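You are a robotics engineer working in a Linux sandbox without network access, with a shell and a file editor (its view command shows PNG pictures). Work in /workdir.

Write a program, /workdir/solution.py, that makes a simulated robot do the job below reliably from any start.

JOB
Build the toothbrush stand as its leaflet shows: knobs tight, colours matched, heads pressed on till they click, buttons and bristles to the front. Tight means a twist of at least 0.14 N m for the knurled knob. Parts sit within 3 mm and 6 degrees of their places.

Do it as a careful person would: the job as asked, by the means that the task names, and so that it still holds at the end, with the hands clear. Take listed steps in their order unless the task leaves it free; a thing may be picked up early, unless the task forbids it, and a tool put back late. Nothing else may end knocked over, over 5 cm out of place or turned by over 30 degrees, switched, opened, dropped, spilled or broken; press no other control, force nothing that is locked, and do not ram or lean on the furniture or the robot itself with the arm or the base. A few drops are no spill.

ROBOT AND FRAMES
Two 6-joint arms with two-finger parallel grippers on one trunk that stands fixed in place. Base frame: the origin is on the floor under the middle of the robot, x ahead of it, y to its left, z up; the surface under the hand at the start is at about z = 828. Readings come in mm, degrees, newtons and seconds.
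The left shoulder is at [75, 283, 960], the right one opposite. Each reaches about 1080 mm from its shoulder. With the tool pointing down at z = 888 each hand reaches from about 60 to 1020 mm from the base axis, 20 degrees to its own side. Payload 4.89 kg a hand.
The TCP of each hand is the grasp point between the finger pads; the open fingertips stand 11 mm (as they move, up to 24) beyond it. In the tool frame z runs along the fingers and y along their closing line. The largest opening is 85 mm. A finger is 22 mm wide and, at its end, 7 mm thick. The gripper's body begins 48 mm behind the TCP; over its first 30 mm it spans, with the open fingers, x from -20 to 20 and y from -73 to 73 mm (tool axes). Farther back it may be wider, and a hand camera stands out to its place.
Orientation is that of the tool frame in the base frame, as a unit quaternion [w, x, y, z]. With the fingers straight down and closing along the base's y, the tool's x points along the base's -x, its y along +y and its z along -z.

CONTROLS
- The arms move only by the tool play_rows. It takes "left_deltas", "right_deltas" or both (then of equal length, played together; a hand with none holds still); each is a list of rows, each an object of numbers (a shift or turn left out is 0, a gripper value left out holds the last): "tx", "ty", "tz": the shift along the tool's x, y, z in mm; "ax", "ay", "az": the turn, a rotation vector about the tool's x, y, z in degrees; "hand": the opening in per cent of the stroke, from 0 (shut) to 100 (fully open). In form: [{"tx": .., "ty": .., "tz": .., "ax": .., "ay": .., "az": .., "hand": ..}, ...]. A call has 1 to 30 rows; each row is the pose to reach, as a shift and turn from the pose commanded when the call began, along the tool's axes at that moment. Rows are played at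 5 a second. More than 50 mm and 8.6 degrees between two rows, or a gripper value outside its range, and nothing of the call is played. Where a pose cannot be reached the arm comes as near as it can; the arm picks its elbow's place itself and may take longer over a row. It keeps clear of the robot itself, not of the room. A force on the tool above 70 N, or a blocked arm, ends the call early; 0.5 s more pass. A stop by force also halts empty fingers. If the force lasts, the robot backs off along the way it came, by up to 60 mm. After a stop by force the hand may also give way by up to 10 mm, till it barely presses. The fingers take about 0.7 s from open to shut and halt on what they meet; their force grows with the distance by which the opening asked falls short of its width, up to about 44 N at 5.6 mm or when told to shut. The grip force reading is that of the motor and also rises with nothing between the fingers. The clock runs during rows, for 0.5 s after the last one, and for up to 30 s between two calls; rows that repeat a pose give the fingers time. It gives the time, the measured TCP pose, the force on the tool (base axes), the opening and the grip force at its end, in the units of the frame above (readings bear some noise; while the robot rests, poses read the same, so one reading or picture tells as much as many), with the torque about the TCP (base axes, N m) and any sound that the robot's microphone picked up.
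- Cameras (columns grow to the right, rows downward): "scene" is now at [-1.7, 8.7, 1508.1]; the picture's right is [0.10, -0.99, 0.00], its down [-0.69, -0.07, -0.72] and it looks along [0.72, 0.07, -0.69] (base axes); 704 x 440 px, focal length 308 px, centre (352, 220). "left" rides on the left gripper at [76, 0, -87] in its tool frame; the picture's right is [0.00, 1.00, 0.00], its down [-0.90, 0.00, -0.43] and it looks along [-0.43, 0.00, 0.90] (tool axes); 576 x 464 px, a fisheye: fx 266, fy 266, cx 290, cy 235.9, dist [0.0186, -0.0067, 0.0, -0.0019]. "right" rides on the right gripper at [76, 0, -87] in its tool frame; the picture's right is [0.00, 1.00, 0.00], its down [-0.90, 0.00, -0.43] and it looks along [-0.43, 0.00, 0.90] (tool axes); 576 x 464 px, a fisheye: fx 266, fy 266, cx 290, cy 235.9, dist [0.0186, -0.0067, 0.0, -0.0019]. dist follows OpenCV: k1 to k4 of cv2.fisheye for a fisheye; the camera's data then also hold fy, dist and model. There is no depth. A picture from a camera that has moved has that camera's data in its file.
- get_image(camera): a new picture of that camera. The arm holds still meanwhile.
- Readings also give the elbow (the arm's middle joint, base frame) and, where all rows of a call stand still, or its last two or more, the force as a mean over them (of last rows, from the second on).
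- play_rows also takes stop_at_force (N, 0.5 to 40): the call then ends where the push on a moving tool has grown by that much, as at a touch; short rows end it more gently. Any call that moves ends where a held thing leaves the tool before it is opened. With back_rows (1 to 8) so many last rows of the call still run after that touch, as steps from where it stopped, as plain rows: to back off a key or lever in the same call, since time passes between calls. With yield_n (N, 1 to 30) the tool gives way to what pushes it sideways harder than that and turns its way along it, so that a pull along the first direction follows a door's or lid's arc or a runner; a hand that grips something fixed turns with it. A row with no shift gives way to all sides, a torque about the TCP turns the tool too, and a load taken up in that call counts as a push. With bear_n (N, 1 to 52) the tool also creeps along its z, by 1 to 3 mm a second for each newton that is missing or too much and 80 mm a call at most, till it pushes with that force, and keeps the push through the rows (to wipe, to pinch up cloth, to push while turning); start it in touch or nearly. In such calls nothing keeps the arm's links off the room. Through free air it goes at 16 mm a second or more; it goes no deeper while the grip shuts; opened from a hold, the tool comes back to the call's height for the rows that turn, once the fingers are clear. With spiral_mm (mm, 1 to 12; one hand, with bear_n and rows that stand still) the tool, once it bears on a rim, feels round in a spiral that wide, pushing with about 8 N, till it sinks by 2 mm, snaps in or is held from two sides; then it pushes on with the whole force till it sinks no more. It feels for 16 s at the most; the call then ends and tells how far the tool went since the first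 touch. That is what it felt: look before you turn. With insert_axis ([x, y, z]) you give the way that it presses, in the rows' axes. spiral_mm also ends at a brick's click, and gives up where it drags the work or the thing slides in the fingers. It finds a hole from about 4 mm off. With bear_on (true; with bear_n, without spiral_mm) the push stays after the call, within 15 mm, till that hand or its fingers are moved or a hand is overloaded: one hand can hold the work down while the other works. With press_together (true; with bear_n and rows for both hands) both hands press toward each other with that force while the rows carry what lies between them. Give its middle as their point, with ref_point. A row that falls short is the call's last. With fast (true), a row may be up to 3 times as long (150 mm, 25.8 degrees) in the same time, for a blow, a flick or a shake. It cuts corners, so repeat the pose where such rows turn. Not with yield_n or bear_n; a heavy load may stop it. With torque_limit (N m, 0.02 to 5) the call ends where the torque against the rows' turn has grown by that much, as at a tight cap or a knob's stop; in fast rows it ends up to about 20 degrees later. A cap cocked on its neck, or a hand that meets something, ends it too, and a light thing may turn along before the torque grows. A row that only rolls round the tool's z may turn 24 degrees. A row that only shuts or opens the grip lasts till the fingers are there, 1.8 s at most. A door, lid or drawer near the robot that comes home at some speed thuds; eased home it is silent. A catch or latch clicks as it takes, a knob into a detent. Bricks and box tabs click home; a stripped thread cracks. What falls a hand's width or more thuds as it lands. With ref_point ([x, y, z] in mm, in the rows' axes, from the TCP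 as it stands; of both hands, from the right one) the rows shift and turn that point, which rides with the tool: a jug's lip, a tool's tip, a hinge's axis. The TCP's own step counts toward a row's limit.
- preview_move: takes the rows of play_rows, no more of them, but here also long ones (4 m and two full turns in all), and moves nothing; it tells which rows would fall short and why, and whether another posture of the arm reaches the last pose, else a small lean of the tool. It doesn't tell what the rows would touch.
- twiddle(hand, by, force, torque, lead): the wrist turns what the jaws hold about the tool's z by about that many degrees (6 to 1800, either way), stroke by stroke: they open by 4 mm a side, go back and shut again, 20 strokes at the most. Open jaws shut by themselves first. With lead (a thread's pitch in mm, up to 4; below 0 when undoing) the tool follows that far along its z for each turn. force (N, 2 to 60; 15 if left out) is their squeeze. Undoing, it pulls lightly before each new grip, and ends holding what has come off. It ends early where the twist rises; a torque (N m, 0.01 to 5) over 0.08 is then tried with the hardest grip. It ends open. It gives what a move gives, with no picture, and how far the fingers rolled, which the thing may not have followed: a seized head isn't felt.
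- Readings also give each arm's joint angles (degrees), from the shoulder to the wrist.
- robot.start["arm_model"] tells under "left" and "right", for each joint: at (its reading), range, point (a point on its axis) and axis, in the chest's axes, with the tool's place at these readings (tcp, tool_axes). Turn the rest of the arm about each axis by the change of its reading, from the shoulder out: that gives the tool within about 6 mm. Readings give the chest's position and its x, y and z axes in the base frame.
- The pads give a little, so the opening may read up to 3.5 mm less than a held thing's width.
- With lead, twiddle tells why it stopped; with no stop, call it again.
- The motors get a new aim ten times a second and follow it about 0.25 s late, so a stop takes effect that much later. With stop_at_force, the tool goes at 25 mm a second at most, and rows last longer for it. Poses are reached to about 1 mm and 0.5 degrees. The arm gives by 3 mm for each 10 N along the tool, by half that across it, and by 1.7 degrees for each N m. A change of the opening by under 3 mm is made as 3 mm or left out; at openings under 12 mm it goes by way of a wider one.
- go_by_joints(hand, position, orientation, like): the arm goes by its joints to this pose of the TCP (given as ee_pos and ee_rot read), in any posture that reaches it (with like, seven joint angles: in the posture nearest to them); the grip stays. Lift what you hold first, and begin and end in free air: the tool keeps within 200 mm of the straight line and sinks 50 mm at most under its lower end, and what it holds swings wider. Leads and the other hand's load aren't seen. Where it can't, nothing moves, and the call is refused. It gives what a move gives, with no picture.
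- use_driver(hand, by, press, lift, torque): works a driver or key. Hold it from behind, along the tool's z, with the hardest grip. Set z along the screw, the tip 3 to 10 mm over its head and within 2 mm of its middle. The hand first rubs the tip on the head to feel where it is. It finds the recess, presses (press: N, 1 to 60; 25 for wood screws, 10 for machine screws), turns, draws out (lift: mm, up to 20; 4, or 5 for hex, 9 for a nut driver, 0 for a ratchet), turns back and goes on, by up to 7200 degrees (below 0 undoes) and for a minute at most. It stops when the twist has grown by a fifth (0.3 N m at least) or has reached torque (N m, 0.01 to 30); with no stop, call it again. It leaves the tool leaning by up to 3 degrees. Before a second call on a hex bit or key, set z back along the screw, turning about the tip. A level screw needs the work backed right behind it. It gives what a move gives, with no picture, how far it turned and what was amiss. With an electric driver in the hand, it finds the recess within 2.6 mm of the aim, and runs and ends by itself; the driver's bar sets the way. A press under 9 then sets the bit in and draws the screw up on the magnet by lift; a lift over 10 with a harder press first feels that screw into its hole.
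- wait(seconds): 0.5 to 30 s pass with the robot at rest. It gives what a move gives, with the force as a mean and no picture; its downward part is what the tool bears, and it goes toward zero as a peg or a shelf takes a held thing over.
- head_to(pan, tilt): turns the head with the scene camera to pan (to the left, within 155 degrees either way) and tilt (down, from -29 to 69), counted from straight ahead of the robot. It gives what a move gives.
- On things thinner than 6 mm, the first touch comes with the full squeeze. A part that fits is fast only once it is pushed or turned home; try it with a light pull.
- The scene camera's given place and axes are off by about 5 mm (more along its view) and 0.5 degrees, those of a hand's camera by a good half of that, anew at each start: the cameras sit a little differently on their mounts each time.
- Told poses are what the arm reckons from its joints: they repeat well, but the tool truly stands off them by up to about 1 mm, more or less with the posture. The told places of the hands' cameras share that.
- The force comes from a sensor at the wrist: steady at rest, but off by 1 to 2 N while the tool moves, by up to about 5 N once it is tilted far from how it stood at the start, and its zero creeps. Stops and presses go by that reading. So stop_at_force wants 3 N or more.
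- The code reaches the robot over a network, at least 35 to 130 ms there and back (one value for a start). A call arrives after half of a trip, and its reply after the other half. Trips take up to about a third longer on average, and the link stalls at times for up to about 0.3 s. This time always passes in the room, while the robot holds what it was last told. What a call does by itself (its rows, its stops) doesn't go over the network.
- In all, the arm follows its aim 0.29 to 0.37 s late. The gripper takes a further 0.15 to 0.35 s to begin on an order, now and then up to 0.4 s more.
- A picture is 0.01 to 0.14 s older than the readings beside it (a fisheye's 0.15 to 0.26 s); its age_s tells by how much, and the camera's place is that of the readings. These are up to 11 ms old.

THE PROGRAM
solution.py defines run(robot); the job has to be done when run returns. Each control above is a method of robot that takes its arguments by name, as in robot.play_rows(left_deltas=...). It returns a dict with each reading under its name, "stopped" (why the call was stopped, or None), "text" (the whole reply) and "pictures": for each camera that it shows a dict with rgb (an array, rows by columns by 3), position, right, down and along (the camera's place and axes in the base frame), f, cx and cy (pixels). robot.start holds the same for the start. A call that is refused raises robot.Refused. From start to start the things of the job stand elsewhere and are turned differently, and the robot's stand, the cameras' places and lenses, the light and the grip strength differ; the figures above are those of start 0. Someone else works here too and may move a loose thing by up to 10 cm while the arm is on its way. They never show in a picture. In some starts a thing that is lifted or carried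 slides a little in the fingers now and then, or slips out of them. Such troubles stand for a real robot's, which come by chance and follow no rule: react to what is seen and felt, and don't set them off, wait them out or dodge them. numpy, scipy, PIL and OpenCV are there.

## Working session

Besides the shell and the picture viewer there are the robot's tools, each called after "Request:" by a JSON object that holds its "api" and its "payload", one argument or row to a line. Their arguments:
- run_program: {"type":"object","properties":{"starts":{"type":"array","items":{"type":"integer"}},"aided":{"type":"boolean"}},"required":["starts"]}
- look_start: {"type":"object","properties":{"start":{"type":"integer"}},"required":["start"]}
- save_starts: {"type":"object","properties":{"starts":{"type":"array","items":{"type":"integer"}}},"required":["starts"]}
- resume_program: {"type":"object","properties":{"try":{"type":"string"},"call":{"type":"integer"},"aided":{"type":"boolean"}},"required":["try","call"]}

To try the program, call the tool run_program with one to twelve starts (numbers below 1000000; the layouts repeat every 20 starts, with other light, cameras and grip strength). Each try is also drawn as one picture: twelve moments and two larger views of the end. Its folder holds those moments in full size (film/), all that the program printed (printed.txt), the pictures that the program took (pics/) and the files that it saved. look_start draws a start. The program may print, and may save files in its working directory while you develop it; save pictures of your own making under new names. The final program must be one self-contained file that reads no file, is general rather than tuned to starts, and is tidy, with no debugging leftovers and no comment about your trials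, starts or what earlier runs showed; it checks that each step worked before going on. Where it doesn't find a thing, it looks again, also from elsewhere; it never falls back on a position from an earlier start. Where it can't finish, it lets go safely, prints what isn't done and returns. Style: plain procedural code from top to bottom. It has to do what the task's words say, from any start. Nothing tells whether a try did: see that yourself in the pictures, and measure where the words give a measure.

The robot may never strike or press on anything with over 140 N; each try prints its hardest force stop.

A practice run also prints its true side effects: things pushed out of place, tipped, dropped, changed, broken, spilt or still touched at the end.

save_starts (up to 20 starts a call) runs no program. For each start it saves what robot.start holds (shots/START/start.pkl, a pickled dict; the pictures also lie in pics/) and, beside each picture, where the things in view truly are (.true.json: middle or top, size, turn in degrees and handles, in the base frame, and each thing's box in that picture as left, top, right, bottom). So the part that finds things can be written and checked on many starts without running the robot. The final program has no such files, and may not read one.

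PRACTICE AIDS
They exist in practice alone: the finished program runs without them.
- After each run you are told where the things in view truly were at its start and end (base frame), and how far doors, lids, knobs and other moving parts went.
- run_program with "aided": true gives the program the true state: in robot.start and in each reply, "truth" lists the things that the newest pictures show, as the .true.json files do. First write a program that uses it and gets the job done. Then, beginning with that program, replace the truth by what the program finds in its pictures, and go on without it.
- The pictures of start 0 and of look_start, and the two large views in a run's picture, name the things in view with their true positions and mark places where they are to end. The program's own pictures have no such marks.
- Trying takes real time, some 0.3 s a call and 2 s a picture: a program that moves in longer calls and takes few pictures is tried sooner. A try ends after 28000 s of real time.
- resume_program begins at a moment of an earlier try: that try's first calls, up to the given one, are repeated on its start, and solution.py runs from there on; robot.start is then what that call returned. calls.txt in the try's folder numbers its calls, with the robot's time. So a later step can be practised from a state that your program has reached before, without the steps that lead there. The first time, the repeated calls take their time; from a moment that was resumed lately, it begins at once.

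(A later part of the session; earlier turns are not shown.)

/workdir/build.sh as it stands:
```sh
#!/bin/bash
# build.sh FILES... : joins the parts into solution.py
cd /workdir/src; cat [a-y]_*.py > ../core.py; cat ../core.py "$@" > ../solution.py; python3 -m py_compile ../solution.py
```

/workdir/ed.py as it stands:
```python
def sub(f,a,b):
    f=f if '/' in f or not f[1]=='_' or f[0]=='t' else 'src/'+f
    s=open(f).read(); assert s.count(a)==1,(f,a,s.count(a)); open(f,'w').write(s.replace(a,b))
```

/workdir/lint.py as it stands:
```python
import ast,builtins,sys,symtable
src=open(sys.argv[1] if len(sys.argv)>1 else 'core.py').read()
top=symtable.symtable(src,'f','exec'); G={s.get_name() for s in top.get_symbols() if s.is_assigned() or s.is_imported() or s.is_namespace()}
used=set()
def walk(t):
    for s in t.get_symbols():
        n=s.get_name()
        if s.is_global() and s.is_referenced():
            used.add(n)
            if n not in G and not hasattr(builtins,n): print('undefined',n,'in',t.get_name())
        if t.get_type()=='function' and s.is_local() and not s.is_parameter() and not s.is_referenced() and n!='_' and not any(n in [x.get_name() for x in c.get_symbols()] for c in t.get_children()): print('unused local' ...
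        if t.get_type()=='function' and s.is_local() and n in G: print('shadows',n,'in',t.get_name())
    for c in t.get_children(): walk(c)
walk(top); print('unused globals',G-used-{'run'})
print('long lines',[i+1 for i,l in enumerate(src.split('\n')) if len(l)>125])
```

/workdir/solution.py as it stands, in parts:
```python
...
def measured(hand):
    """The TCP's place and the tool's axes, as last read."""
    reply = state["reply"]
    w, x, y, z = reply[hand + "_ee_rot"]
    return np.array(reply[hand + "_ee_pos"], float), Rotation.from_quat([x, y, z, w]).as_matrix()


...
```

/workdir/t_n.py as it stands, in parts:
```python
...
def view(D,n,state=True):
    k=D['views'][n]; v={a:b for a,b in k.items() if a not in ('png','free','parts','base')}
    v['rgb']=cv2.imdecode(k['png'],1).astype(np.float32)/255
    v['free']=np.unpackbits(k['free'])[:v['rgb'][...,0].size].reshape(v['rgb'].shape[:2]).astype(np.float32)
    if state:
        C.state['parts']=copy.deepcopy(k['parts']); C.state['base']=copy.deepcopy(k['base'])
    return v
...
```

```bash
cd /workdir && sed -n 440,530p solution.py; grep -n 'shade(' solution.py; grep -n "\[.tool.\]\|get(.tool" src/*.py src/dev.txt; grep -n -B4 '^# ' solution.py | grep -n '# ' | head -40
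```

```text
        angle = np.minimum(np.arctan2(radius, local[..., 2]), 1.6)
        scale = angle * np.polyval(np.r_[view["dist"][::-1], 1], angle ** 2) / radius
    return view["centre"] + view["focal"] * local[..., :2] * scale[..., None]


def sample(view, points, layer="rgb"):
    """What the picture, or its layer of a named colour, shows at a grid (rows by columns by 3) of points."""
    if layer not in view:
        view[layer] = shade(view["rgb"], layer).astype(np.float32)
    pixels = project(view, points).astype(np.float32)
    mode = cv2.INTER_CUBIC if layer == "rgb" else cv2.INTER_LINEAR
    return cv2.remap(view[layer], pixels[..., 0], pixels[..., 1], mode)


def cover(view, centres, radii):
    """Marks the pixels that the given balls hide."""
    ranges = np.linalg.norm(centres - view["place"], axis=1)
    for pixel, radius, distance in zip(project(view, centres), radii, ranges):
        if distance > 1.5 * radius:
            size = view["focal"][0] * np.arcsin(radius / distance)
            cv2.circle(view["free"], (int(pixel[0]), int(pixel[1])), int(size + 1), 0.0, -1)


def hand_view(hand, picture):
    view = mounted(make_view(picture), state["mount"][hand])
    view["tool"] = place, axes = measured(hand)
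    rows, columns = np.indices(view["free"].shape)
    view["free"][np.hypot(columns - view["centre"][0], rows - view["centre"][1]) > 1.06 * view["focal"][0]] = 0
    balls = gripper_shape(opening_of(hand))
    balls = balls[balls[:, 0] < 40]
    cover(view, place + balls[:, :3] @ axes.T, balls[:, 3])
    return view


def look(camera):
    picture = state["robot"].get_image(camera=camera)["pictures"][camera]
    return make_view(picture) if camera == "scene" else hand_view(camera, picture)


def level_grid(centre, half_x, half_y, cell):
    """Points of a level plane; rows run along x and columns along y."""
    x, y = np.meshgrid(np.arange(-half_x, half_x + cell / 2, cell),
                       np.arange(-half_y, half_y + cell / 2, cell), indexing="ij")
    return np.stack([x, y, 0 * x], -1) + centre


def shade(rgb, name):
    """From 0 to 1: how well the pixels fit a named colour."""
    hue, saturation, value = np.moveaxis(cv2.cvtColor(np.clip(rgb, 1e-3, 1).astype(np.float32), cv2.COLOR_RGB2HSV), -1, 0)
    if name == "black":
        return np.clip((0.24 - value) / 0.08, 0, 1)
    if name == "grey":
        return np.clip((0.32 - saturation) / 0.1, 0, 1) * np.clip((value - 0.15) / 0.06, 0, 1)
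    if name == "white":
        return np.clip((0.30 - saturation) / 0.1, 0, 1) * np.clip((value - 0.40) / 0.15, 0, 1)
    middle, tolerance, least, drift = HUES[name]
    glare = np.clip((value - 0.9) / 0.08, 0, 1)
    middle, tolerance = middle + glare * drift / 2, tolerance + glare * abs(drift) / 2
    least = least - glare * (0.03 + 0.26 * least)  # glare also bleaches colours
    if name == "orange":  # wood in the shade comes close to it
        least = least + 0.3 * np.maximum(0.7 - value, 0)
    return (np.clip((tolerance - np.abs(wrap(hue - middle))) / 4 + 0.5, 0, 1)
            * np.clip((saturation - least) / 0.1 + 0.5, 0, 1) * np.clip((value - 0.06) / 0.05, 0, 1))


def smooth(layer, sigma):
    return cv2.GaussianBlur(layer.astype(np.float32), (0, 0), sigma)


def match(grid, probes, yaws):
    """Finds a pattern on a level grid. A probe is (layer, along, across); returns place, yaw, mean."""
    cell = grid[1, 0, 0] - grid[0, 0, 0]
    pad = int(max(np.hypot(along, across) for _, along, across in probes) / cell) + 2
    padded = {id(layer): np.pad(layer, pad) for layer, _, _ in probes}
    rows, columns = grid.shape[:2]
    best = (None, 0.0, -np.inf)
    for yaw in yaws:
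        total = np.zeros((rows, columns), np.float32)
        for layer, along, across in probes:
            i, j = np.round((along * heading(yaw) + across * heading(yaw + 90))[:2] / cell).astype(int) + pad
            total += padded[id(layer)][i:i + rows, j:j + columns]
        if total.max() / len(probes) > best[2]:
            best = (grid.reshape(-1, 3)[total.argmax()].copy(), float(yaw), total.max() / len(probes))
    return best


# ---------------------------------------------------------------- fitting outlines
# An outline is a list of strands: (points, tangents, outward, colour inside, colour outside or None).
# Inside, "dark" stands for anything darker than what lies outside, and None for anything unlike it.

EDGE_BLEED = 0.5  # by how much a coloured shape may look swollen or shrunk
448:        view[layer] = shade(view["rgb"], layer).astype(np.float32)
486:def shade(rgb, name):
560:        within = cv2.blur(shade(rgb, inside).astype(np.float32), (9, 1))
561:        beyond = 1 - within if outside is None else cv2.blur(shade(rgb, outside).astype(np.float32), (9, 1))
727:    colours = {name: smooth(shade(rgb, name) * free, 2) for name in COLOURS}
728:    coloured, grey = np.max(list(colours.values()), 0), smooth(shade(rgb, "grey") * free, 1)
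src/d_see.py:53:    view["tool"] = place, axes = measured(hand)
5:15:# The kit. Places on the base run along it from the middle of its four discs.
11:63:# The robot.
17:78:# ---------------------------------------------------------------- geometry
23:143:# ---------------------------------------------------------------- arm and room model
29:239:# ---------------------------------------------------------------- moving
35:414:# ---------------------------------------------------------------- pictures
41:526:# ---------------------------------------------------------------- fitting outlines
42:527:# An outline is a list of strands: (points, tangents, outward, colour inside, colour outside or None).
43:528:# Inside, "dark" stands for anything darker than what lies outside, and None for anything unlike it.
49:721:# ---------------------------------------------------------------- finding the base
55:771:# ---------------------------------------------------------------- what stands where
56:772:# A part is a dict: kind, colour, at (the middle of its foot), axes (x along the stand's row, z its
57:773:# own axis) and, as the job goes on: along (its place on the base), held (by which hand), grip,
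58:774:# lost, fallen, placed (on its seat), fast (pressed home or turned right) and done.
64:911:# ---------------------------------------------------------------- finding the parts
70:1222:# ---------------------------------------------------------------- surveying
76:1387:# ---------------------------------------------------------------- choosing a grip
77:1388:# A grip is the foot and the axes of a part in the tool frame. A target is the point where the
78:1389:# foot is to end, how far above it the way down begins, the yaws allowed (None: any) and the
79:1390:# part's lean (0: it stands; 90 either way: it lies, and the yaws are the tool's).
85:1621:# ---------------------------------------------------------------- taking and placing
91:2186:# ---------------------------------------------------------------- the job
```

```bash
cd /workdir && grep -n "white" solution.py; grep -n "tool'\]\|tool\"\]" *.py | grep -v "^solution\|^core" | head; python3 - <<'E'
from ed import sub
sub('d_see.py','''    if name == "white":
        return np.clip((0.30 - saturation) / 0.1, 0, 1) * np.clip((value - 0.40) / 0.15, 0, 1)
''','')
sub('d_see.py','''    view["tool"] = place, axes = measured(hand)''','''    place, axes = measured(hand)''')
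E
cp solution.py old/solution_052_tidy.py; ./build.sh /dev/null; diff old/solution_052_tidy.py solution.py; md5sum solution.py; python3 lint.py 2>&1 | grep -v "unused local\|shadows" | head; sed -n 1,80p solution.py
```

```text
493:    if name == "white":
t_fit.py:24:        tcp=v['tool'][0]; p=min(ps,key=lambda p:np.linalg.norm((p['at']+C.UP*C.SIZE[p['kind']][1]*.7-tcp)*[1,1,.05]))
t_fit2.py:10:        tcp=v['tool'][0]; p=min(ps,key=lambda p:np.linalg.norm((p['at']+C.UP*C.SIZE[p['kind']][1]*.7-tcp)*[1,1,.05]))
t_fit2.py:19:        X=v['tool'][1]; fw=C.unit(-X[:,0]*[1,1,0]); er=at-p['at']
t_ge.py:10:    pl,ax=k['tool']; x,y,z,w=R.from_matrix(ax).as_quat()
t_gl2.py:30:            C.measured=lambda hand,v=v: v['tool']; 
t_gl2.py:31:            C.pose_of=lambda hand,v=v: C.make_pose(v['tool'][0],np.degrees(np.arctan2(-v['tool'][1][0,1],v['tool'][1][1,1])))
t_gr.py:13:            place,axes=v['tool']; C.measured=lambda h:(place,axes)
t_h.py:9:        pl,ax=v['tool']; h=v['hand']; C.measured=lambda hand:(pl,ax)
t_ly.py:9:        near=np.mean([v['tool'][0] for v in V],0); near[2]=846
t_rad.py:22:        tcp=v['tool'][0]; p=min(ps,key=lambda p:np.linalg.norm((p['at']+C.UP*C.SIZE[p['kind']][1]*.7-tcp)*[1,1,.05]))
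465c465
<     view["tool"] = place, axes = measured(hand)
---
>     place, axes = measured(hand)
493,494d492
<     if name == "white":
<         return np.clip((0.30 - saturation) / 0.1, 0, 1) * np.clip((value - 0.40) / 0.15, 0, 1)
2258d2255
< 
86bff7c3b14b92c667772e44d98b0a9d  solution.py
unused globals set()
long lines []
"""Builds the toothbrush stand: spacers, rack plate, knobs, handles, heads, beaker.

Lengths are in mm, angles in degrees, forces in N. A pose is [x, y, z, yaw, tilt]: the tool
points down, is tilted about its closing line (towards its camera's side) and then yawed.
"""
import itertools
import re

import cv2
import numpy as np
from scipy.ndimage import maximum_filter
from scipy.optimize import least_squares
from scipy.spatial.transform import Rotation

# The kit. Places on the base run along it from the middle of its four discs.
BASE_THICK = 22.5
DISCS = (-67.5, -22.5, 22.5, 67.5)
DISC_RADIUS = 18.5
RODS = (-106.0, 106.0)
ROD_HEIGHT = 74.5
RING = 159.0
PLATE_HOLE = 14.2
TRAY_FLOOR = 4.0
TRAY_HALF = (130.0, 100.0)
TRAY_RIM = 18.0
BARE_DEPTH = 265.0  # from the counter's edge; other things stand behind that
LEAFLET_LEAN = 33.0
LABEL_HALF_ANGLE = 20.0
BUTTON_AT, BUTTON_RADIUS = (0.0, -13.5, 92.0), 3.2
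BRUSH_AT, BRUSH_SIZE = (0.0, 1.5, 61.0), (6.3, 12.5)
SIZE = {  # radius and height
    "spacer": (7.5, 55.0), "knob": (11.0, 18.0), "beaker": (28.0, 85.0),
    "handle": (13.0, 150.0), "head": (6.8, 68.0), "plate": (24.0, 8.0),
}
PROFILE = {  # heights and radii of the coloured bodies
    "handle": ((0, 13.0), (108, 13.0), (129, 9.6)),
    "head": ((0, 6.5), (14, 7.0), (30, 4.9), (42, 3.5), (50, 3.1)),
    "beaker": ((0, 28.0), (85, 28.0)),
}
SEAT = {  # how high a part's foot is set above the base, and how far above that it meets its rod, hole or ring
    "spacer": (0.0, 74.5), "plate": (55.0, 19.5), "knob": (68.5, 6.0),
    "handle": (0.0, 63.0), "head": (143.0, 7.0), "beaker": (0.0, 5.0),
}
GRASP = {  # the height at which a part is taken, how far beyond the TCP that lies, and its width there
    "spacer": (42.0, 5.0, 16.0), "plate": (10.0, 12.5, 48.0), "knob": (12.0, 15.0, 22.0),
    "handle": (103.0, 5.0, 26.0), "head": (55.0, 1.0, 13.0), "beaker": (68.0, 5.0, 56.0),
}
WEB_GRASP = (2.5, 24.5, 17.0)  # the same for the plate, taken with a finger in each of its middle holes
FALLEN_GRASPS = {  # the heights at which a lying part may be taken, the best first
    "spacer": (42, 30, 52, 13, 3), "knob": (17, 9, 1), "handle": (103, 80, 55, 30, 8),
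    "head": (19,), "beaker": (68, 45, 17, 82, 3),
}
TRAVEL = {"head": 13.0, "knob": 5.5}  # how much farther a seated part is pressed or screwed
SAG = {"handle": 32.0}  # the room left under a carried part that can slide far down in the fingers and still be held
HOLDERS = {"handle": (17.5, 22.0), "head": (2.5, 16.0)}  # radius and height of what holds them in their tray
COLOURS = ("blue", "pink", "green", "orange")
HUES = {  # middle hue, its tolerance, least saturation, and how far glare may shift the hue
    "blue": (225, 25, 0.40, 0), "pink": (340, 24, 0.16, -22), "green": (112, 40, 0.28, 0),
    "orange": (20, 14, 0.70, 10), "teal": (174, 18, 0.35, 0), "bristle": (200, 13, 0.35, 0),
    "bamboo": (42, 10, 0.33, 12), "wood": (25, 10, 0.22, 29), "warm": (35, 19, 0.33, 10),
}

# The robot.
UPPER_ARM, FOREARM, ARM_OFFSET, WRIST, TOOL = 425.0, 392.2, 134.0, 100.0, 242.0
STROKE = 85.0
CARRY_STEP = 20.0
CAMERA = np.array([76.0, 0.0, -87.0])
SIDE = {"left": 1, "right": -1}
UP = np.array([0.0, 0.0, 1.0])

state = {}


class Trouble(Exception):
    """A step did not work."""


# ---------------------------------------------------------------- geometry

def heading(angle):
```

```bash
cd /workdir && sed -n 2180,2260p solution.py; grep -n "print(" solution.py
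```

```text
    if mishap:
        recover(part)


# ---------------------------------------------------------------- the job

def begin(robot):
    state.clear()
    start, hands = robot.start, ("left", "right")
    parts = [{"kind": kind} for kind in ("spacer", "spacer", "plate", "knob", "knob")]
    parts += [{"kind": kind, "colour": colour} for kind in ("handle", "head") for colour in COLOURS]
    state.update(robot=robot, reply=start, parts=parts + [{"kind": "beaker"}], shapes={}, trays={}, holders=[], busy=[],
                 table=828.0, working=None, mount={hand: np.zeros(6) for hand in hands},
                 shoulder={hand: np.add(start["chest position"], start["arm_model"][hand]["point"][0]) for hand in hands})


def awkwardness(part):
    """Orders like parts: the one that is easier to get at is taken first."""
    if part["lost"]:
        return np.inf
    blocks, balls = obstacles([part]), gripper_shape(wide(part))
    room = max((clearance("left", pose, balls, blocks)[1] for pose, _ in grasps(part) if abs(pose[4]) < 5), default=0)
    return 100 * (rim_through(part) is not None) - min(room, 8) - 0.001 * part["at"][0]


def check_handles():
    """Looks at the handles from the front, and sees to any that the work since has turned."""
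    try:
        views = [side_view(0.0, 0)]
    except Trouble:  # then each is looked at by itself
        views = []
    for handle in parts_of("handle", done=True):
        yaw = label_yaw(views, handle)
        if yaw is None or abs(wrap(yaw - state["base"]["yaw"])) > 4.2:
            handle.update(done=False, fast=False)
            install(handle, handle["along"])


def build():
    """The leaflet's steps. What rests on a part that is missing is left out."""
    survey()
    rods = sorted(RODS, key=lambda along: -on_base(along)[1])
    for kind, places in (("spacer", rods), ("plate", [0.0]), ("knob", rods)):
        for along, part in zip(places, sorted(parts_of(kind), key=awkwardness)):
            install(part, along)
            if not part.get("placed"):
                return
    discs = sorted(zip(DISCS, state["base"]["colours"]), key=lambda disc: -on_base(disc[0])[1])
    for along, colour in discs:
        install(parts_of("handle", colour=colour)[0], along)
    for along, colour in discs:
        if parts_of("handle", colour=colour, placed=True):
            check_handles()
            install(parts_of("head", colour=colour)[0], along)
    install(parts_of("beaker")[0], RING)
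    check_handles()


def withdraw():
    """Puts down what is still held and takes the hand out of the way."""
    for part in state["parts"]:
        if part.get("held"):
            shift(part["held"], UP * (state["table"] - in_hand(part)[2]), stop_at_force=4)
            let_go(part)
    park(state["working"])


def run(robot):
    begin(robot)
    for stage in (build, withdraw):
        try:
            stage()
        except Exception as trouble:  # whatever went wrong, the hands are to be left empty and clear
            print("Stopped:", trouble)
    missing = [name_of(part) for part in state["parts"] if not part.get("done")]
    print("Not done: " + ", ".join(missing) if missing else "The stand is built.")
1348:            print("Looking elsewhere:", trouble)
2178:            print("Mishap:", trouble)
2253:            print("Stopped:", trouble)
2255:    print("Not done: " + ", ".join(missing) if missing else "The stand is built.")
```

Request:
{"api": "run_program", "payload": {
  "starts": [400,401,402,403,404,405,406,407,408,409,410,411],
  "aided": false
}}

```text
start 400: the program ran to its end; ended at 811 s after 353 calls; force stops 0; side effects: none; picture: runs/053_start400/film.png
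truly, at the start (base frame, mm): toothbrush stand base middle [659.0, 78.0, 876.0], turned -86.0 degrees; spacer tube middle [650.0, 509.0, 859.0], turned -160.0 degrees; spacer tube middle [627.0, 396.0, 859.0], turned 177.0 degrees; bamboo rack plate middle [742.0, 390.0, 850.0], turned -94.0 degrees; rinsing beaker middle [632.0, 307.0, 874.0], turned 148.0 degrees; blue brush handle middle [699.0, -291.0, 907.0], turned -88.0 degrees; pink brush handle middle [694.0, -167.0, 907.0], turned -88.0 degrees; green brush handle middle [702.0, -353.0, 907.0], turned -88.0 degrees; orange brush handle middle [696.0, -229.0, 907.0], turned -88.0 degrees; knurled knob middle [625.0, 428.0, 841.0], turned -94.0 degrees; knurled knob middle [680.0, 424.0, 841.0], turned -94.0 degrees; blue brush head middle [599.0, -233.0, 866.0], turned -88.0 degrees; pink brush head middle [605.0, -357.0, 866.0], turned -88.0 degrees; green brush head middle [597.0, -172.0, 866.0], turned -88.0 degrees; orange brush head middle [602.0, -295.0, 866.0], turned -88.0 degrees; toothbrush tray middle [648.0, -262.0, 841.0], turned -88.0 degrees
truly, at the end (base frame, mm): toothbrush stand base middle [659.0, 79.0, 876.0], turned -86.0 degrees; spacer tube middle [649.0, 220.0, 877.0], turned -158.0 degrees; spacer tube middle [663.0, 8.0, 877.0], turned 177.0 degrees; bamboo rack plate middle [656.0, 114.0, 909.0], turned -86.0 degrees; rinsing beaker middle [667.0, -44.0, 892.0], turned -167.0 degrees; blue brush handle middle [652.0, 181.0, 925.0], turned -86.0 degrees; pink brush handle middle [655.0, 138.0, 925.0], turned -87.0 degrees; green brush handle middle [657.0, 92.0, 925.0], turned -86.0 degrees; orange brush handle middle [661.0, 47.0, 925.0], turned -87.0 degrees; knurled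 knob middle [663.0, 9.0, 922.0], turned -96.0 degrees; knurled knob middle [649.0, 220.0, 922.0], turned -94.0 degrees; blue brush head middle [650.0, 181.0, 1014.0], turned -87.0 degrees; pink brush head middle [653.0, 138.0, 1014.0], turned -86.0 degrees; green brush head middle [655.0, 92.0, 1014.0], turned -86.0 degrees; orange brush head middle [659.0, 47.0, 1014.0], turned -86.0 degrees; stand parts tray middle [678.0, 395.0, 837.0], turned -94.0 degrees
The stand is built.

start 401: the program ran to its end; ended at 777 s after 345 calls; force stops 0; side effects: none; picture: runs/053_start401/film.png
truly, at the start (base frame, mm): toothbrush stand base middle [698.0, 24.0, 876.0], turned -98.0 degrees; spacer tube middle [699.0, 336.0, 859.0], turned -21.0 degrees; spacer tube middle [712.0, 416.0, 859.0], turned -11.0 degrees; bamboo rack plate middle [789.0, 356.0, 850.0], turned -87.0 degrees; rinsing beaker middle [684.0, 265.0, 874.0], turned 55.0 degrees; blue brush handle middle [755.0, -346.0, 907.0], turned -91.0 degrees; pink brush handle middle [756.0, -222.0, 907.0], turned -91.0 degrees; green brush handle middle [754.0, -408.0, 907.0], turned -91.0 degrees; orange brush handle middle [756.0, -284.0, 907.0], turned -91.0 degrees; knurled knob middle [674.0, 394.0, 841.0], turned 22.0 degrees; knurled knob middle [722.0, 382.0, 841.0], turned -87.0 degrees; blue brush head middle [659.0, -282.0, 866.0], turned -91.0 degrees; pink brush head middle [657.0, -406.0, 866.0], turned -91.0 degrees; green brush head middle [659.0, -220.0, 866.0], turned -91.0 degrees; orange brush head middle [658.0, -344.0, 866.0], turned -91.0 degrees; toothbrush tray middle [705.0, -314.0, 841.0], turned -91.0 degrees
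truly, at the end (base frame, mm): toothbrush stand base middle [699.0, 23.0, 876.0], turned -98.0 degrees; spacer tube middle [689.0, -46.0, 877.0], turned -35.0 degrees; spacer tube middle [719.0, 164.0, 877.0], turned 4.0 degrees; bamboo rack plate middle [705.0, 58.0, 909.0], turned -98.0 degrees; rinsing beaker middle [682.0, -98.0, 892.0], turned 85.0 degrees; blue brush handle middle [714.0, 125.0, 925.0], turned -98.0 degrees; pink brush handle middle [708.0, 80.0, 925.0], turned -98.0 degrees; green brush handle middle [701.0, 36.0, 925.0], turned -96.0 degrees; orange brush handle middle [695.0, -8.0, 925.0], turned -98.0 degrees; knurled knob middle [689.0, -46.0, 922.0], turned 23.0 degrees; knurled knob middle [719.0, 164.0, 922.0], turned -86.0 degrees; blue brush head middle [713.0, 125.0, 1014.0], turned -98.0 degrees; pink brush head middle [706.0, 81.0, 1014.0], turned -98.0 degrees; green brush head middle [699.0, 36.0, 1014.0], turned -98.0 degrees; orange brush head middle [693.0, -8.0, 1014.0], turned -98.0 degrees
The stand is built.

start 402: the program ran to its end; ended at 800 s after 343 calls; force stops 0; side effects: none; picture: runs/053_start402/film.png
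truly, at the start (base frame, mm): toothbrush stand base middle [778.0, 24.0, 876.0], turned -88.0 degrees; spacer tube middle [696.0, 457.0, 859.0], turned -92.0 degrees; spacer tube middle [777.0, 463.0, 859.0], turned -164.0 degrees; bamboo rack plate middle [835.0, 358.0, 850.0], turned -88.0 degrees; rinsing beaker middle [713.0, 313.0, 874.0], turned -47.0 degrees; blue brush handle middle [810.0, -336.0, 907.0], turned -92.0 degrees; pink brush handle middle [814.0, -212.0, 907.0], turned -92.0 degrees; green brush handle middle [808.0, -398.0, 907.0], turned -92.0 degrees; orange brush handle middle [812.0, -274.0, 907.0], turned -92.0 degrees; knurled knob middle [714.0, 383.0, 841.0], turned -88.0 degrees; knurled knob middle [769.0, 386.0, 841.0], turned -88.0 degrees; blue brush head middle [715.0, -271.0, 866.0], turned -92.0 degrees; pink brush head middle [711.0, -395.0, 866.0], turned -92.0 degrees; green brush head middle [717.0, -209.0, 866.0], turned -92.0 degrees; orange brush head middle [713.0, -333.0, 866.0], turned -92.0 degrees; stand parts tray middle [770.0, 356.0, 837.0], turned -88.0 degrees
truly, at the end (base frame, mm): toothbrush stand base middle [777.0, 24.0, 876.0], turned -88.0 degrees; spacer tube middle [773.0, 167.0, 877.0], turned -47.0 degrees; spacer tube middle [779.0, -46.0, 877.0], turned 166.0 degrees; bamboo rack plate middle [776.0, 61.0, 909.0], turned -88.0 degrees; rinsing beaker middle [781.0, -97.0, 892.0], turned -78.0 degrees; blue brush handle middle [774.0, 128.0, 925.0], turned -88.0 degrees; pink brush handle middle [775.0, 83.0, 925.0], turned -88.0 degrees; green brush handle middle [776.0, 38.0, 925.0], turned -88.0 degrees; orange brush handle middle [778.0, -7.0, 925.0], turned -88.0 degrees; knurled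 knob middle [779.0, -46.0, 922.0], turned -135.0 degrees; knurled knob middle [773.0, 166.0, 922.0], turned -85.0 degrees; blue brush head middle [772.0, 128.0, 1014.0], turned -88.0 degrees; pink brush head middle [773.0, 83.0, 1014.0], turned -88.0 degrees; green brush head middle [774.0, 38.0, 1014.0], turned -88.0 degrees; orange brush head middle [777.0, -7.0, 1014.0], turned -88.0 degrees
The stand is built.

start 403: the program ran to its end; ended at 777 s after 330 calls; force stops 0; side effects: none; picture: runs/053_start403/film.png
truly, at the start (base frame, mm): toothbrush stand base middle [663.0, 84.0, 876.0], turned -100.0 degrees; spacer tube middle [581.0, 507.0, 859.0], turned -170.0 degrees; spacer tube middle [527.0, 470.0, 859.0], turned 162.0 degrees; bamboo rack plate middle [682.0, 411.0, 850.0], turned -86.0 degrees; rinsing beaker middle [610.0, 336.0, 874.0], turned 62.0 degrees; blue brush handle middle [668.0, -275.0, 907.0], turned -94.0 degrees; pink brush handle middle [677.0, -152.0, 907.0], turned -94.0 degrees; green brush handle middle [664.0, -337.0, 907.0], turned -94.0 degrees; orange brush handle middle [672.0, -213.0, 907.0], turned -94.0 degrees; knurled knob middle [560.0, 432.0, 841.0], turned -86.0 degrees; knurled knob middle [615.0, 436.0, 841.0], turned -86.0 degrees; blue brush head middle [576.0, -207.0, 866.0], turned -94.0 degrees; pink brush head middle [567.0, -330.0, 866.0], turned -94.0 degrees; green brush head middle [580.0, -145.0, 866.0], turned -94.0 degrees; orange brush head middle [571.0, -268.0, 866.0], turned -94.0 degrees; stand parts tray middle [617.0, 406.0, 837.0], turned -86.0 degrees
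truly, at the end (base frame, mm): toothbrush stand base middle [663.0, 84.0, 876.0], turned -100.0 degrees; spacer tube middle [687.0, 225.0, 877.0], turned -177.0 degrees; spacer tube middle [652.0, 15.0, 877.0], turned 162.0 degrees; bamboo rack plate middle [670.0, 119.0, 909.0], turned -100.0 degrees; rinsing beaker middle [643.0, -38.0, 892.0], turned 91.0 degrees; blue brush handle middle [681.0, 185.0, 925.0], turned -100.0 degrees; pink brush handle middle [673.0, 141.0, 925.0], turned -100.0 degrees; green brush handle middle [666.0, 97.0, 925.0], turned -100.0 degrees; orange brush handle middle [658.0, 52.0, 925.0], turned -100.0 degrees; knurled knob middle [652.0, 15.0, 922.0], turned -101.0 degrees; knurled knob middle [687.0, 224.0, 922.0], turned -86.0 degrees; blue brush head middle [679.0, 186.0, 1014.0], turned -100.0 degrees; pink brush head middle [671.0, 141.0, 1014.0], turned -100.0 degrees; green brush head middle [665.0, 97.0, 1014.0], turned -99.0 degrees; orange brush head middle [657.0, 53.0, 1014.0], turned -100.0 degrees; stand parts tray middle [617.0, 406.0, 837.0], turned -86.0 degrees
The stand is built.

start 404: the program ran to its end; ended at 792 s after 348 calls; force stops 0; side effects: none; picture: runs/053_start404/film.png
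truly, at the start (base frame, mm): toothbrush stand base middle [840.0, -65.0, 876.0], turned -97.0 degrees; spacer tube middle [723.0, 373.0, 859.0], turned 148.0 degrees; spacer tube middle [784.0, 355.0, 859.0], turned -117.0 degrees; bamboo rack plate middle [873.0, 252.0, 850.0], turned -92.0 degrees; rinsing beaker middle [781.0, 157.0, 874.0], turned -8.0 degrees; blue brush handle middle [871.0, -433.0, 907.0], turned -88.0 degrees; pink brush handle middle [868.0, -309.0, 907.0], turned -88.0 degrees; green brush handle middle [873.0, -495.0, 907.0], turned -88.0 degrees; orange brush handle middle [869.0, -371.0, 907.0], turned -88.0 degrees; knurled knob middle [760.0, 266.0, 841.0], turned -27.0 degrees; knurled knob middle [806.0, 270.0, 841.0], turned 80.0 degrees; blue brush head middle [773.0, -374.0, 866.0], turned -88.0 degrees; pink brush head middle [776.0, -498.0, 866.0], turned -88.0 degrees; green brush head middle [771.0, -312.0, 866.0], turned -88.0 degrees; orange brush head middle [774.0, -436.0, 866.0], turned -88.0 degrees; toothbrush tray middle [820.0, -403.0, 841.0], turned -88.0 degrees
truly, at the end (base frame, mm): toothbrush stand base middle [840.0, -65.0, 876.0], turned -97.0 degrees; spacer tube middle [831.0, -135.0, 877.0], turned 148.0 degrees; spacer tube middle [857.0, 75.0, 877.0], turned -117.0 degrees; bamboo rack plate middle [844.0, -29.0, 909.0], turned -97.0 degrees; rinsing beaker middle [825.0, -187.0, 892.0], turned 22.0 degrees; blue brush handle middle [852.0, 37.0, 925.0], turned -97.0 degrees; pink brush handle middle [847.0, -7.0, 925.0], turned -97.0 degrees; green brush handle middle [841.0, -52.0, 925.0], turned -97.0 degrees; orange brush handle middle [837.0, -97.0, 925.0], turned -97.0 degrees; knurled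 knob middle [831.0, -135.0, 922.0], turned -27.0 degrees; knurled knob middle [857.0, 76.0, 922.0], turned 81.0 degrees; blue brush head middle [850.0, 37.0, 1014.0], turned -97.0 degrees; pink brush head middle [845.0, -7.0, 1014.0], turned -97.0 degrees; green brush head middle [839.0, -51.0, 1014.0], turned -97.0 degrees; orange brush head middle [835.0, -97.0, 1014.0], turned -97.0 degrees
The stand is built.

start 405: the program ran to its end; ended at 1040 s after 453 calls; force stops 0; side effects: none; picture: runs/053_start405/film.png
truly, at the start (base frame, mm): toothbrush stand base middle [764.0, 83.0, 876.0], turned 80.0 degrees; spacer tube middle [689.0, 491.0, 859.0], turned -87.0 degrees; spacer tube middle [758.0, 470.0, 859.0], turned 120.0 degrees; bamboo rack plate middle [813.0, 408.0, 850.0], turned -87.0 degrees; rinsing beaker middle [694.0, 362.0, 874.0], turned 88.0 degrees; blue brush handle middle [814.0, -271.0, 907.0], turned -90.0 degrees; pink brush handle middle [814.0, -147.0, 907.0], turned -90.0 degrees; green brush handle middle [814.0, -333.0, 907.0], turned -90.0 degrees; orange brush handle middle [814.0, -209.0, 907.0], turned -90.0 degrees; knurled knob middle [692.0, 431.0, 841.0], turned -87.0 degrees; knurled knob middle [739.0, 429.0, 841.0], turned -105.0 degrees; blue brush head middle [717.0, -209.0, 866.0], turned -90.0 degrees; pink brush head middle [717.0, -333.0, 866.0], turned -90.0 degrees; green brush head middle [717.0, -147.0, 866.0], turned -90.0 degrees; orange brush head middle [717.0, -271.0, 866.0], turned -90.0 degrees; stand parts tray middle [748.0, 404.0, 837.0], turned -87.0 degrees
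truly, at the end (base frame, mm): toothbrush stand base middle [764.0, 82.0, 876.0], turned 81.0 degrees; spacer tube middle [741.0, -58.0, 877.0], turned -104.0 degrees; spacer tube middle [774.0, 151.0, 877.0], turned 121.0 degrees; bamboo rack plate middle [758.0, 46.0, 909.0], turned -99.0 degrees; rinsing beaker middle [783.0, 203.0, 892.0], turned 43.0 degrees; blue brush handle middle [747.0, -21.0, 925.0], turned 81.0 degrees; pink brush handle middle [754.0, 24.0, 925.0], turned 80.0 degrees; green brush handle middle [762.0, 68.0, 925.0], turned 81.0 degrees; orange brush handle middle [768.0, 113.0, 925.0], turned 82.0 degrees; knurled knob middle [741.0, -58.0, 922.0], turned -106.0 degrees; knurled knob middle [775.0, 151.0, 922.0], turned -125.0 degrees; blue brush head middle [749.0, -21.0, 1014.0], turned 81.0 degrees; pink brush head middle [756.0, 24.0, 1014.0], turned 81.0 degrees; green brush head middle [764.0, 68.0, 1014.0], turned 81.0 degrees; orange brush head middle [770.0, 112.0, 1014.0], turned 81.0 degrees
Mishap: the knob is not where it was
The stand is built.

start 406: the program ran to its end; ended at 1267 s after 553 calls; force stops 0; side effects: none; picture: runs/053_start406/film.png
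truly, at the start (base frame, mm): toothbrush stand base middle [717.0, 39.0, 876.0], turned 61.0 degrees; spacer tube middle [644.0, 333.0, 859.0], turned 118.0 degrees; spacer tube middle [626.0, 415.0, 859.0], turned -129.0 degrees; bamboo rack plate middle [779.0, 350.0, 850.0], turned -90.0 degrees; rinsing beaker middle [646.0, 272.0, 874.0], turned -174.0 degrees; blue brush handle middle [774.0, -343.0, 907.0], turned -92.0 degrees; pink brush handle middle [778.0, -219.0, 907.0], turned -92.0 degrees; green brush handle middle [772.0, -405.0, 907.0], turned -92.0 degrees; orange brush handle middle [776.0, -281.0, 907.0], turned -92.0 degrees; knurled knob middle [659.0, 380.0, 841.0], turned -90.0 degrees; knurled knob middle [714.0, 380.0, 841.0], turned -90.0 degrees; blue brush head middle [679.0, -278.0, 866.0], turned -92.0 degrees; pink brush head middle [675.0, -402.0, 866.0], turned -92.0 degrees; green brush head middle [681.0, -216.0, 866.0], turned -92.0 degrees; orange brush head middle [677.0, -340.0, 866.0], turned -92.0 degrees; stand parts tray middle [714.0, 350.0, 837.0], turned -90.0 degrees
truly, at the end (base frame, mm): toothbrush stand base middle [717.0, 39.0, 876.0], turned 62.0 degrees; spacer tube middle [750.0, 100.0, 877.0], turned -176.0 degrees; spacer tube middle [649.0, -86.0, 877.0], turned -30.0 degrees; bamboo rack plate middle [700.0, 7.0, 909.0], turned -118.0 degrees; rinsing beaker middle [775.0, 146.0, 892.0], turned -175.0 degrees; blue brush handle middle [668.0, -52.0, 925.0], turned 62.0 degrees; pink brush handle middle [689.0, -12.0, 925.0], turned 62.0 degrees; green brush handle middle [711.0, 27.0, 925.0], turned 62.0 degrees; orange brush handle middle [732.0, 66.0, 925.0], turned 62.0 degrees; knurled knob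 middle [649.0, -86.0, 922.0], turned -106.0 degrees; knurled knob middle [750.0, 101.0, 922.0], turned -90.0 degrees; blue brush head middle [670.0, -53.0, 1014.0], turned 62.0 degrees; pink brush head middle [691.0, -13.0, 1014.0], turned 63.0 degrees; green brush head middle [713.0, 26.0, 1014.0], turned 62.0 degrees; orange brush head middle [734.0, 66.0, 1014.0], turned 61.0 degrees
Mishap: the spacer is not seen to be home
Mishap: the fingers missed the spacer
Mishap: the right hand was stopped: stopped in row 6 (right hand): the held thing left the tool; the commanded pose is now the measured one
The stand is built.

start 407: the program ran to its end; ended at 813 s after 366 calls; force stops 0; side effects: none; picture: runs/053_start407/film.png
truly, at the start (base frame, mm): toothbrush stand base middle [654.0, 28.0, 876.0], turned -95.0 degrees; spacer tube middle [655.0, 314.0, 859.0], turned 103.0 degrees; spacer tube middle [612.0, 459.0, 859.0], turned 119.0 degrees; bamboo rack plate middle [728.0, 347.0, 850.0], turned -93.0 degrees; rinsing beaker middle [600.0, 257.0, 874.0], turned 23.0 degrees; blue brush handle middle [726.0, -323.0, 907.0], turned -89.0 degrees; pink brush handle middle [724.0, -199.0, 907.0], turned -89.0 degrees; green brush handle middle [727.0, -385.0, 907.0], turned -89.0 degrees; orange brush handle middle [725.0, -261.0, 907.0], turned -89.0 degrees; knurled knob middle [619.0, 391.0, 841.0], turned -164.0 degrees; knurled knob middle [669.0, 399.0, 841.0], turned 5.0 degrees; blue brush head middle [628.0, -263.0, 866.0], turned -89.0 degrees; pink brush head middle [630.0, -387.0, 866.0], turned -89.0 degrees; green brush head middle [627.0, -201.0, 866.0], turned -89.0 degrees; orange brush head middle [629.0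, -325.0, 866.0], turned -89.0 degrees; stand parts tray middle [663.0, 350.0, 837.0], turned -93.0 degrees
truly, at the end (base frame, mm): toothbrush stand base middle [656.0, 28.0, 876.0], turned -94.0 degrees; spacer tube middle [666.0, 169.0, 877.0], turned 104.0 degrees; spacer tube middle [651.0, -42.0, 877.0], turned 162.0 degrees; bamboo rack plate middle [659.0, 63.0, 909.0], turned -94.0 degrees; rinsing beaker middle [646.0, -95.0, 892.0], turned 54.0 degrees; blue brush handle middle [663.0, 131.0, 925.0], turned -95.0 degrees; pink brush handle middle [661.0, 86.0, 925.0], turned -95.0 degrees; green brush handle middle [658.0, 41.0, 925.0], turned -94.0 degrees; orange brush handle middle [654.0, -4.0, 925.0], turned -94.0 degrees; knurled knob middle [651.0, -42.0, 922.0], turned -162.0 degrees; knurled knob middle [666.0, 169.0, 922.0], turned -10.0 degrees; blue brush head middle [661.0, 131.0, 1014.0], turned -94.0 degrees; pink brush head middle [659.0, 86.0, 1014.0], turned -94.0 degrees; green brush head middle [656.0, 41.0, 1014.0], turned -94.0 degrees; orange brush head middle [653.0, -4.0, 1014.0], turned -94.0 degrees; stand parts tray middle [663.0, 350.0, 837.0], turned -93.0 degrees
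The stand is built.

start 408: the program ran to its end; ended at 795 s after 367 calls; force stops 0; side effects: none; picture: runs/053_start408/film.png
truly, at the start (base frame, mm): toothbrush stand base middle [658.0, -12.0, 876.0], turned -87.0 degrees; spacer tube middle [593.0, 428.0, 859.0], turned 13.0 degrees; spacer tube middle [586.0, 298.0, 859.0], turned 62.0 degrees; bamboo rack plate middle [730.0, 320.0, 850.0], turned -85.0 degrees; rinsing beaker middle [633.0, 233.0, 874.0], turned -14.0 degrees; blue brush handle middle [702.0, -382.0, 907.0], turned -96.0 degrees; pink brush handle middle [716.0, -259.0, 907.0], turned -96.0 degrees; green brush handle middle [696.0, -444.0, 907.0], turned -96.0 degrees; orange brush handle middle [709.0, -321.0, 907.0], turned -96.0 degrees; knurled knob middle [608.0, 340.0, 841.0], turned -85.0 degrees; knurled knob middle [663.0, 345.0, 841.0], turned -85.0 degrees; blue brush head middle [612.0, -310.0, 866.0], turned -96.0 degrees; pink brush head middle [599.0, -433.0, 866.0], turned -96.0 degrees; green brush head middle [619.0, -248.0, 866.0], turned -96.0 degrees; orange brush head middle [606.0, -372.0, 866.0], turned -96.0 degrees; toothbrush tray middle [656.0, -346.0, 841.0], turned -96.0 degrees
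truly, at the end (base frame, mm): toothbrush stand base middle [658.0, -12.0, 876.0], turned -87.0 degrees; spacer tube middle [651.0, 129.0, 877.0], turned 58.0 degrees; spacer tube middle [661.0, -82.0, 877.0], turned 63.0 degrees; bamboo rack plate middle [656.0, 24.0, 909.0], turned -88.0 degrees; rinsing beaker middle [663.0, -135.0, 892.0], turned 30.0 degrees; blue brush handle middle [653.0, 92.0, 925.0], turned -87.0 degrees; pink brush handle middle [655.0, 46.0, 925.0], turned -87.0 degrees; green brush handle middle [657.0, 1.0, 925.0], turned -87.0 degrees; orange brush handle middle [659.0, -44.0, 925.0], turned -87.0 degrees; knurled knob middle [661.0, -82.0, 922.0], turned -104.0 degrees; knurled knob middle [651.0, 130.0, 922.0], turned -84.0 degrees; blue brush head middle [651.0, 92.0, 1014.0], turned -88.0 degrees; pink brush head middle [653.0, 46.0, 1014.0], turned -88.0 degrees; green brush head middle [655.0, 1.0, 1014.0], turned -87.0 degrees; orange brush head middle [658.0, -44.0, 1014.0], turned -88.0 degrees; toothbrush tray middle [656.0, -346.0, 841.0], turned -96.0 degrees
The stand is built.

start 409: the program ran to its end; ended at 796 s after 354 calls; force stops 0; side effects: none; picture: runs/053_start409/film.png
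truly, at the start (base frame, mm): toothbrush stand base middle [678.0, 32.0, 876.0], turned -91.0 degrees; spacer tube middle [674.0, 419.0, 859.0], turned 31.0 degrees; spacer tube middle [626.0, 422.0, 859.0], turned -143.0 degrees; bamboo rack plate middle [779.0, 350.0, 850.0], turned -90.0 degrees; rinsing beaker middle [666.0, 314.0, 874.0], turned -9.0 degrees; blue brush handle middle [743.0, -330.0, 907.0], turned -89.0 degrees; pink brush handle middle [740.0, -206.0, 907.0], turned -89.0 degrees; green brush handle middle [744.0, -392.0, 907.0], turned -89.0 degrees; orange brush handle middle [741.0, -268.0, 907.0], turned -89.0 degrees; knurled knob middle [659.0, 380.0, 841.0], turned -90.0 degrees; knurled knob middle [714.0, 380.0, 841.0], turned -90.0 degrees; blue brush head middle [644.0, -270.0, 866.0], turned -89.0 degrees; pink brush head middle [648.0, -394.0, 866.0], turned -89.0 degrees; green brush head middle [643.0, -208.0, 866.0], turned -89.0 degrees; orange brush head middle [646.0, -332.0, 866.0], turned -89.0 degrees; stand parts tray middle [714.0, 350.0, 837.0], turned -90.0 degrees
truly, at the end (base frame, mm): toothbrush stand base middle [677.0, 32.0, 876.0], turned -91.0 degrees; spacer tube middle [679.0, 174.0, 877.0], turned 32.0 degrees; spacer tube middle [676.0, -38.0, 877.0], turned -135.0 degrees; bamboo rack plate middle [677.0, 67.0, 909.0], turned -91.0 degrees; rinsing beaker middle [675.0, -91.0, 892.0], turned 22.0 degrees; blue brush handle middle [679.0, 134.0, 925.0], turned -92.0 degrees; pink brush handle middle [678.0, 90.0, 925.0], turned -92.0 degrees; green brush handle middle [678.0, 45.0, 925.0], turned -91.0 degrees; orange brush handle middle [676.0, -1.0, 925.0], turned -92.0 degrees; knurled knob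 middle [676.0, -38.0, 922.0], turned -62.0 degrees; knurled knob middle [679.0, 174.0, 922.0], turned -90.0 degrees; blue brush head middle [677.0, 135.0, 1014.0], turned -91.0 degrees; pink brush head middle [676.0, 90.0, 1014.0], turned -91.0 degrees; green brush head middle [676.0, 45.0, 1014.0], turned -91.0 degrees; orange brush head middle [674.0, 0.0, 1014.0], turned -91.0 degrees
The stand is built.

start 410: the program ran to its end; ended at 829 s after 366 calls; force stops 0; side effects: none; picture: runs/053_start410/film.png
truly, at the start (base frame, mm): toothbrush stand base middle [697.0, 88.0, 876.0], turned -90.0 degrees; spacer tube middle [623.0, 465.0, 859.0], turned -120.0 degrees; spacer tube middle [716.0, 520.0, 859.0], turned 86.0 degrees; bamboo rack plate middle [775.0, 403.0, 850.0], turned -90.0 degrees; rinsing beaker middle [679.0, 312.0, 874.0], turned 40.0 degrees; blue brush handle middle [763.0, -291.0, 907.0], turned -95.0 degrees; pink brush handle middle [773.0, -167.0, 907.0], turned -95.0 degrees; green brush handle middle [757.0, -352.0, 907.0], turned -95.0 degrees; orange brush handle middle [768.0, -229.0, 907.0], turned -95.0 degrees; knurled knob middle [655.0, 433.0, 841.0], turned -90.0 degrees; knurled knob middle [710.0, 433.0, 841.0], turned -90.0 degrees; blue brush head middle [671.0, -221.0, 866.0], turned -95.0 degrees; pink brush head middle [661.0, -344.0, 866.0], turned -95.0 degrees; green brush head middle [676.0, -159.0, 866.0], turned -95.0 degrees; orange brush head middle [666.0, -283.0, 866.0], turned -95.0 degrees; toothbrush tray middle [715.0, -256.0, 841.0], turned -95.0 degrees
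truly, at the end (base frame, mm): toothbrush stand base middle [696.0, 90.0, 876.0], turned -91.0 degrees; spacer tube middle [697.0, 232.0, 877.0], turned -121.0 degrees; spacer tube middle [695.0, 19.0, 877.0], turned 27.0 degrees; bamboo rack plate middle [696.0, 127.0, 909.0], turned -91.0 degrees; rinsing beaker middle [695.0, -33.0, 892.0], turned 70.0 degrees; blue brush handle middle [697.0, 193.0, 925.0], turned -90.0 degrees; pink brush handle middle [696.0, 148.0, 925.0], turned -91.0 degrees; green brush handle middle [696.0, 103.0, 925.0], turned -91.0 degrees; orange brush handle middle [695.0, 59.0, 925.0], turned -90.0 degrees; knurled knob middle [695.0, 20.0, 922.0], turned -97.0 degrees; knurled knob middle [697.0, 232.0, 922.0], turned -103.0 degrees; blue brush head middle [695.0, 193.0, 1014.0], turned -90.0 degrees; pink brush head middle [694.0, 148.0, 1014.0], turned -91.0 degrees; green brush head middle [694.0, 103.0, 1014.0], turned -90.0 degrees; orange brush head middle [693.0, 59.0, 1014.0], turned -91.0 degrees
Mishap: the spacer is not where it was
The stand is built.

start 411: the program ran to its end; ended at 985 s after 437 calls; force stops 0; side effects: none; picture: runs/053_start411/film.png
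truly, at the start (base frame, mm): toothbrush stand base middle [775.0, -31.0, 876.0], turned -92.0 degrees; spacer tube middle [680.0, 395.0, 859.0], turned -86.0 degrees; spacer tube middle [730.0, 406.0, 859.0], turned 13.0 degrees; bamboo rack plate middle [826.0, 289.0, 850.0], turned -94.0 degrees; rinsing beaker middle [726.0, 232.0, 874.0], turned -94.0 degrees; blue brush handle middle [811.0, -399.0, 907.0], turned -90.0 degrees; pink brush handle middle [812.0, -275.0, 907.0], turned -90.0 degrees; green brush handle middle [811.0, -461.0, 907.0], turned -90.0 degrees; orange brush handle middle [811.0, -337.0, 907.0], turned -90.0 degrees; knurled knob middle [709.0, 329.0, 841.0], turned -94.0 degrees; knurled knob middle [764.0, 324.0, 841.0], turned -94.0 degrees; blue brush head middle [715.0, -336.0, 866.0], turned -90.0 degrees; pink brush head middle [714.0, -460.0, 866.0], turned -90.0 degrees; green brush head middle [715.0, -274.0, 866.0], turned -90.0 degrees; orange brush head middle [714.0, -398.0, 866.0], turned -90.0 degrees; toothbrush tray middle [761.0, -367.0, 841.0], turned -90.0 degrees
truly, at the end (base frame, mm): toothbrush stand base middle [776.0, -31.0, 876.0], turned -91.0 degrees; spacer tube middle [773.0, -100.0, 877.0], turned -89.0 degrees; spacer tube middle [780.0, 111.0, 877.0], turned 43.0 degrees; bamboo rack plate middle [777.0, 6.0, 909.0], turned -91.0 degrees; rinsing beaker middle [773.0, -153.0, 892.0], turned -65.0 degrees; blue brush handle middle [779.0, 72.0, 925.0], turned -91.0 degrees; pink brush handle middle [778.0, 28.0, 925.0], turned -91.0 degrees; green brush handle middle [777.0, -17.0, 925.0], turned -91.0 degrees; orange brush handle middle [775.0, -61.0, 925.0], turned -91.0 degrees; knurled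 knob middle [774.0, -100.0, 922.0], turned -104.0 degrees; knurled knob middle [779.0, 111.0, 922.0], turned -95.0 degrees; blue brush head middle [777.0, 72.0, 1014.0], turned -91.0 degrees; pink brush head middle [776.0, 28.0, 1014.0], turned -91.0 degrees; green brush head middle [775.0, -17.0, 1014.0], turned -89.0 degrees; orange brush head middle [774.0, -61.0, 1014.0], turned -91.0 degrees
Mishap: the knob is not where it was
Mishap: the right hand was stopped: stopped in row 20 (right hand): the held thing left the tool; the commanded pose is now the measured one
The stand is built.
```

```bash
cd /workdir && md5sum solution.py && ls runs/053_start406 && head -c 1200 runs/053_start406/calls.txt && echo && grep -n -i "twiddle" runs/053_start406/calls.txt | cut -c1-330 | head -12; echo; grep -n -i "click\|thud\|crack\|left the tool" runs/053_start406/calls.txt | cut -c1-260 | head -20; cat runs/053_start406/printed.txt | head -20
```

```text
86bff7c3b14b92c667772e44d98b0a9d  solution.py
calls.txt
film
film.png
pics
printed.txt
solution.py
1 2.7 s play_rows
2 5.5 s play_rows
3 5.6 s get_image
4 8.0 s play_rows
5 8.1 s get_image
6 11.5 s play_rows
7 11.6 s get_image
8 14.0 s play_rows
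9 14.1 s get_image
10 18.1 s play_rows
11 18.2 s get_image
12 21.4 s play_rows
13 21.5 s get_image
14 24.5 s play_rows
15 24.6 s get_image
16 28.2 s play_rows
17 28.3 s get_image
18 31.4 s play_rows
19 31.5 s get_image
20 33.1 s play_rows
21 33.2 s get_image
22 35.9 s play_rows
23 36.0 s get_image
24 39.4 s play_rows
25 39.5 s get_image
26 43.4 s play_rows
27 47.2 s play_rows
28 47.3 s get_image
29 49.6 s play_rows
30 49.8 s get_image
31 53.2 s play_rows
32 53.3 s get_image
33 55.7 s play_rows
34 55.8 s get_image
35 59.8 s play_rows
36 59.9 s get_image
37 63.1 s play_rows
38 63.2 s get_image
39 66.2 s play_rows
40 66.3 s get_image
41 70.0 s play_rows
42 70.1 s get_image
43 73.3 s play_rows
44 73.5 s get_image
45 75.7 s play_rows
46 75.8 s get_image
47 79.0 s play_rows
48 79.1 s get_image
49 82.9 s play_rows
50 83.0 s get_image
51 87.5 s play_rows
52 87.6 s get_image
53 90.8 s play_rows
54 92.3 s play_rows
55 94.3 s play_rows
56 101.1 s play_rows
57 101.2 s get_image
58 102.6 s play_rows
59 107.0 s play_rows
60 108.5 s play_rows
61 110.5 
337:337 754.6 s twiddle
382:382 880.3 s twiddle

Mishap: the spacer is not seen to be home
Mishap: the fingers missed the spacer
Mishap: the right hand was stopped: stopped in row 6 (right hand): the held thing left the tool; the commanded pose is now the measured one
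The stand is built.
```

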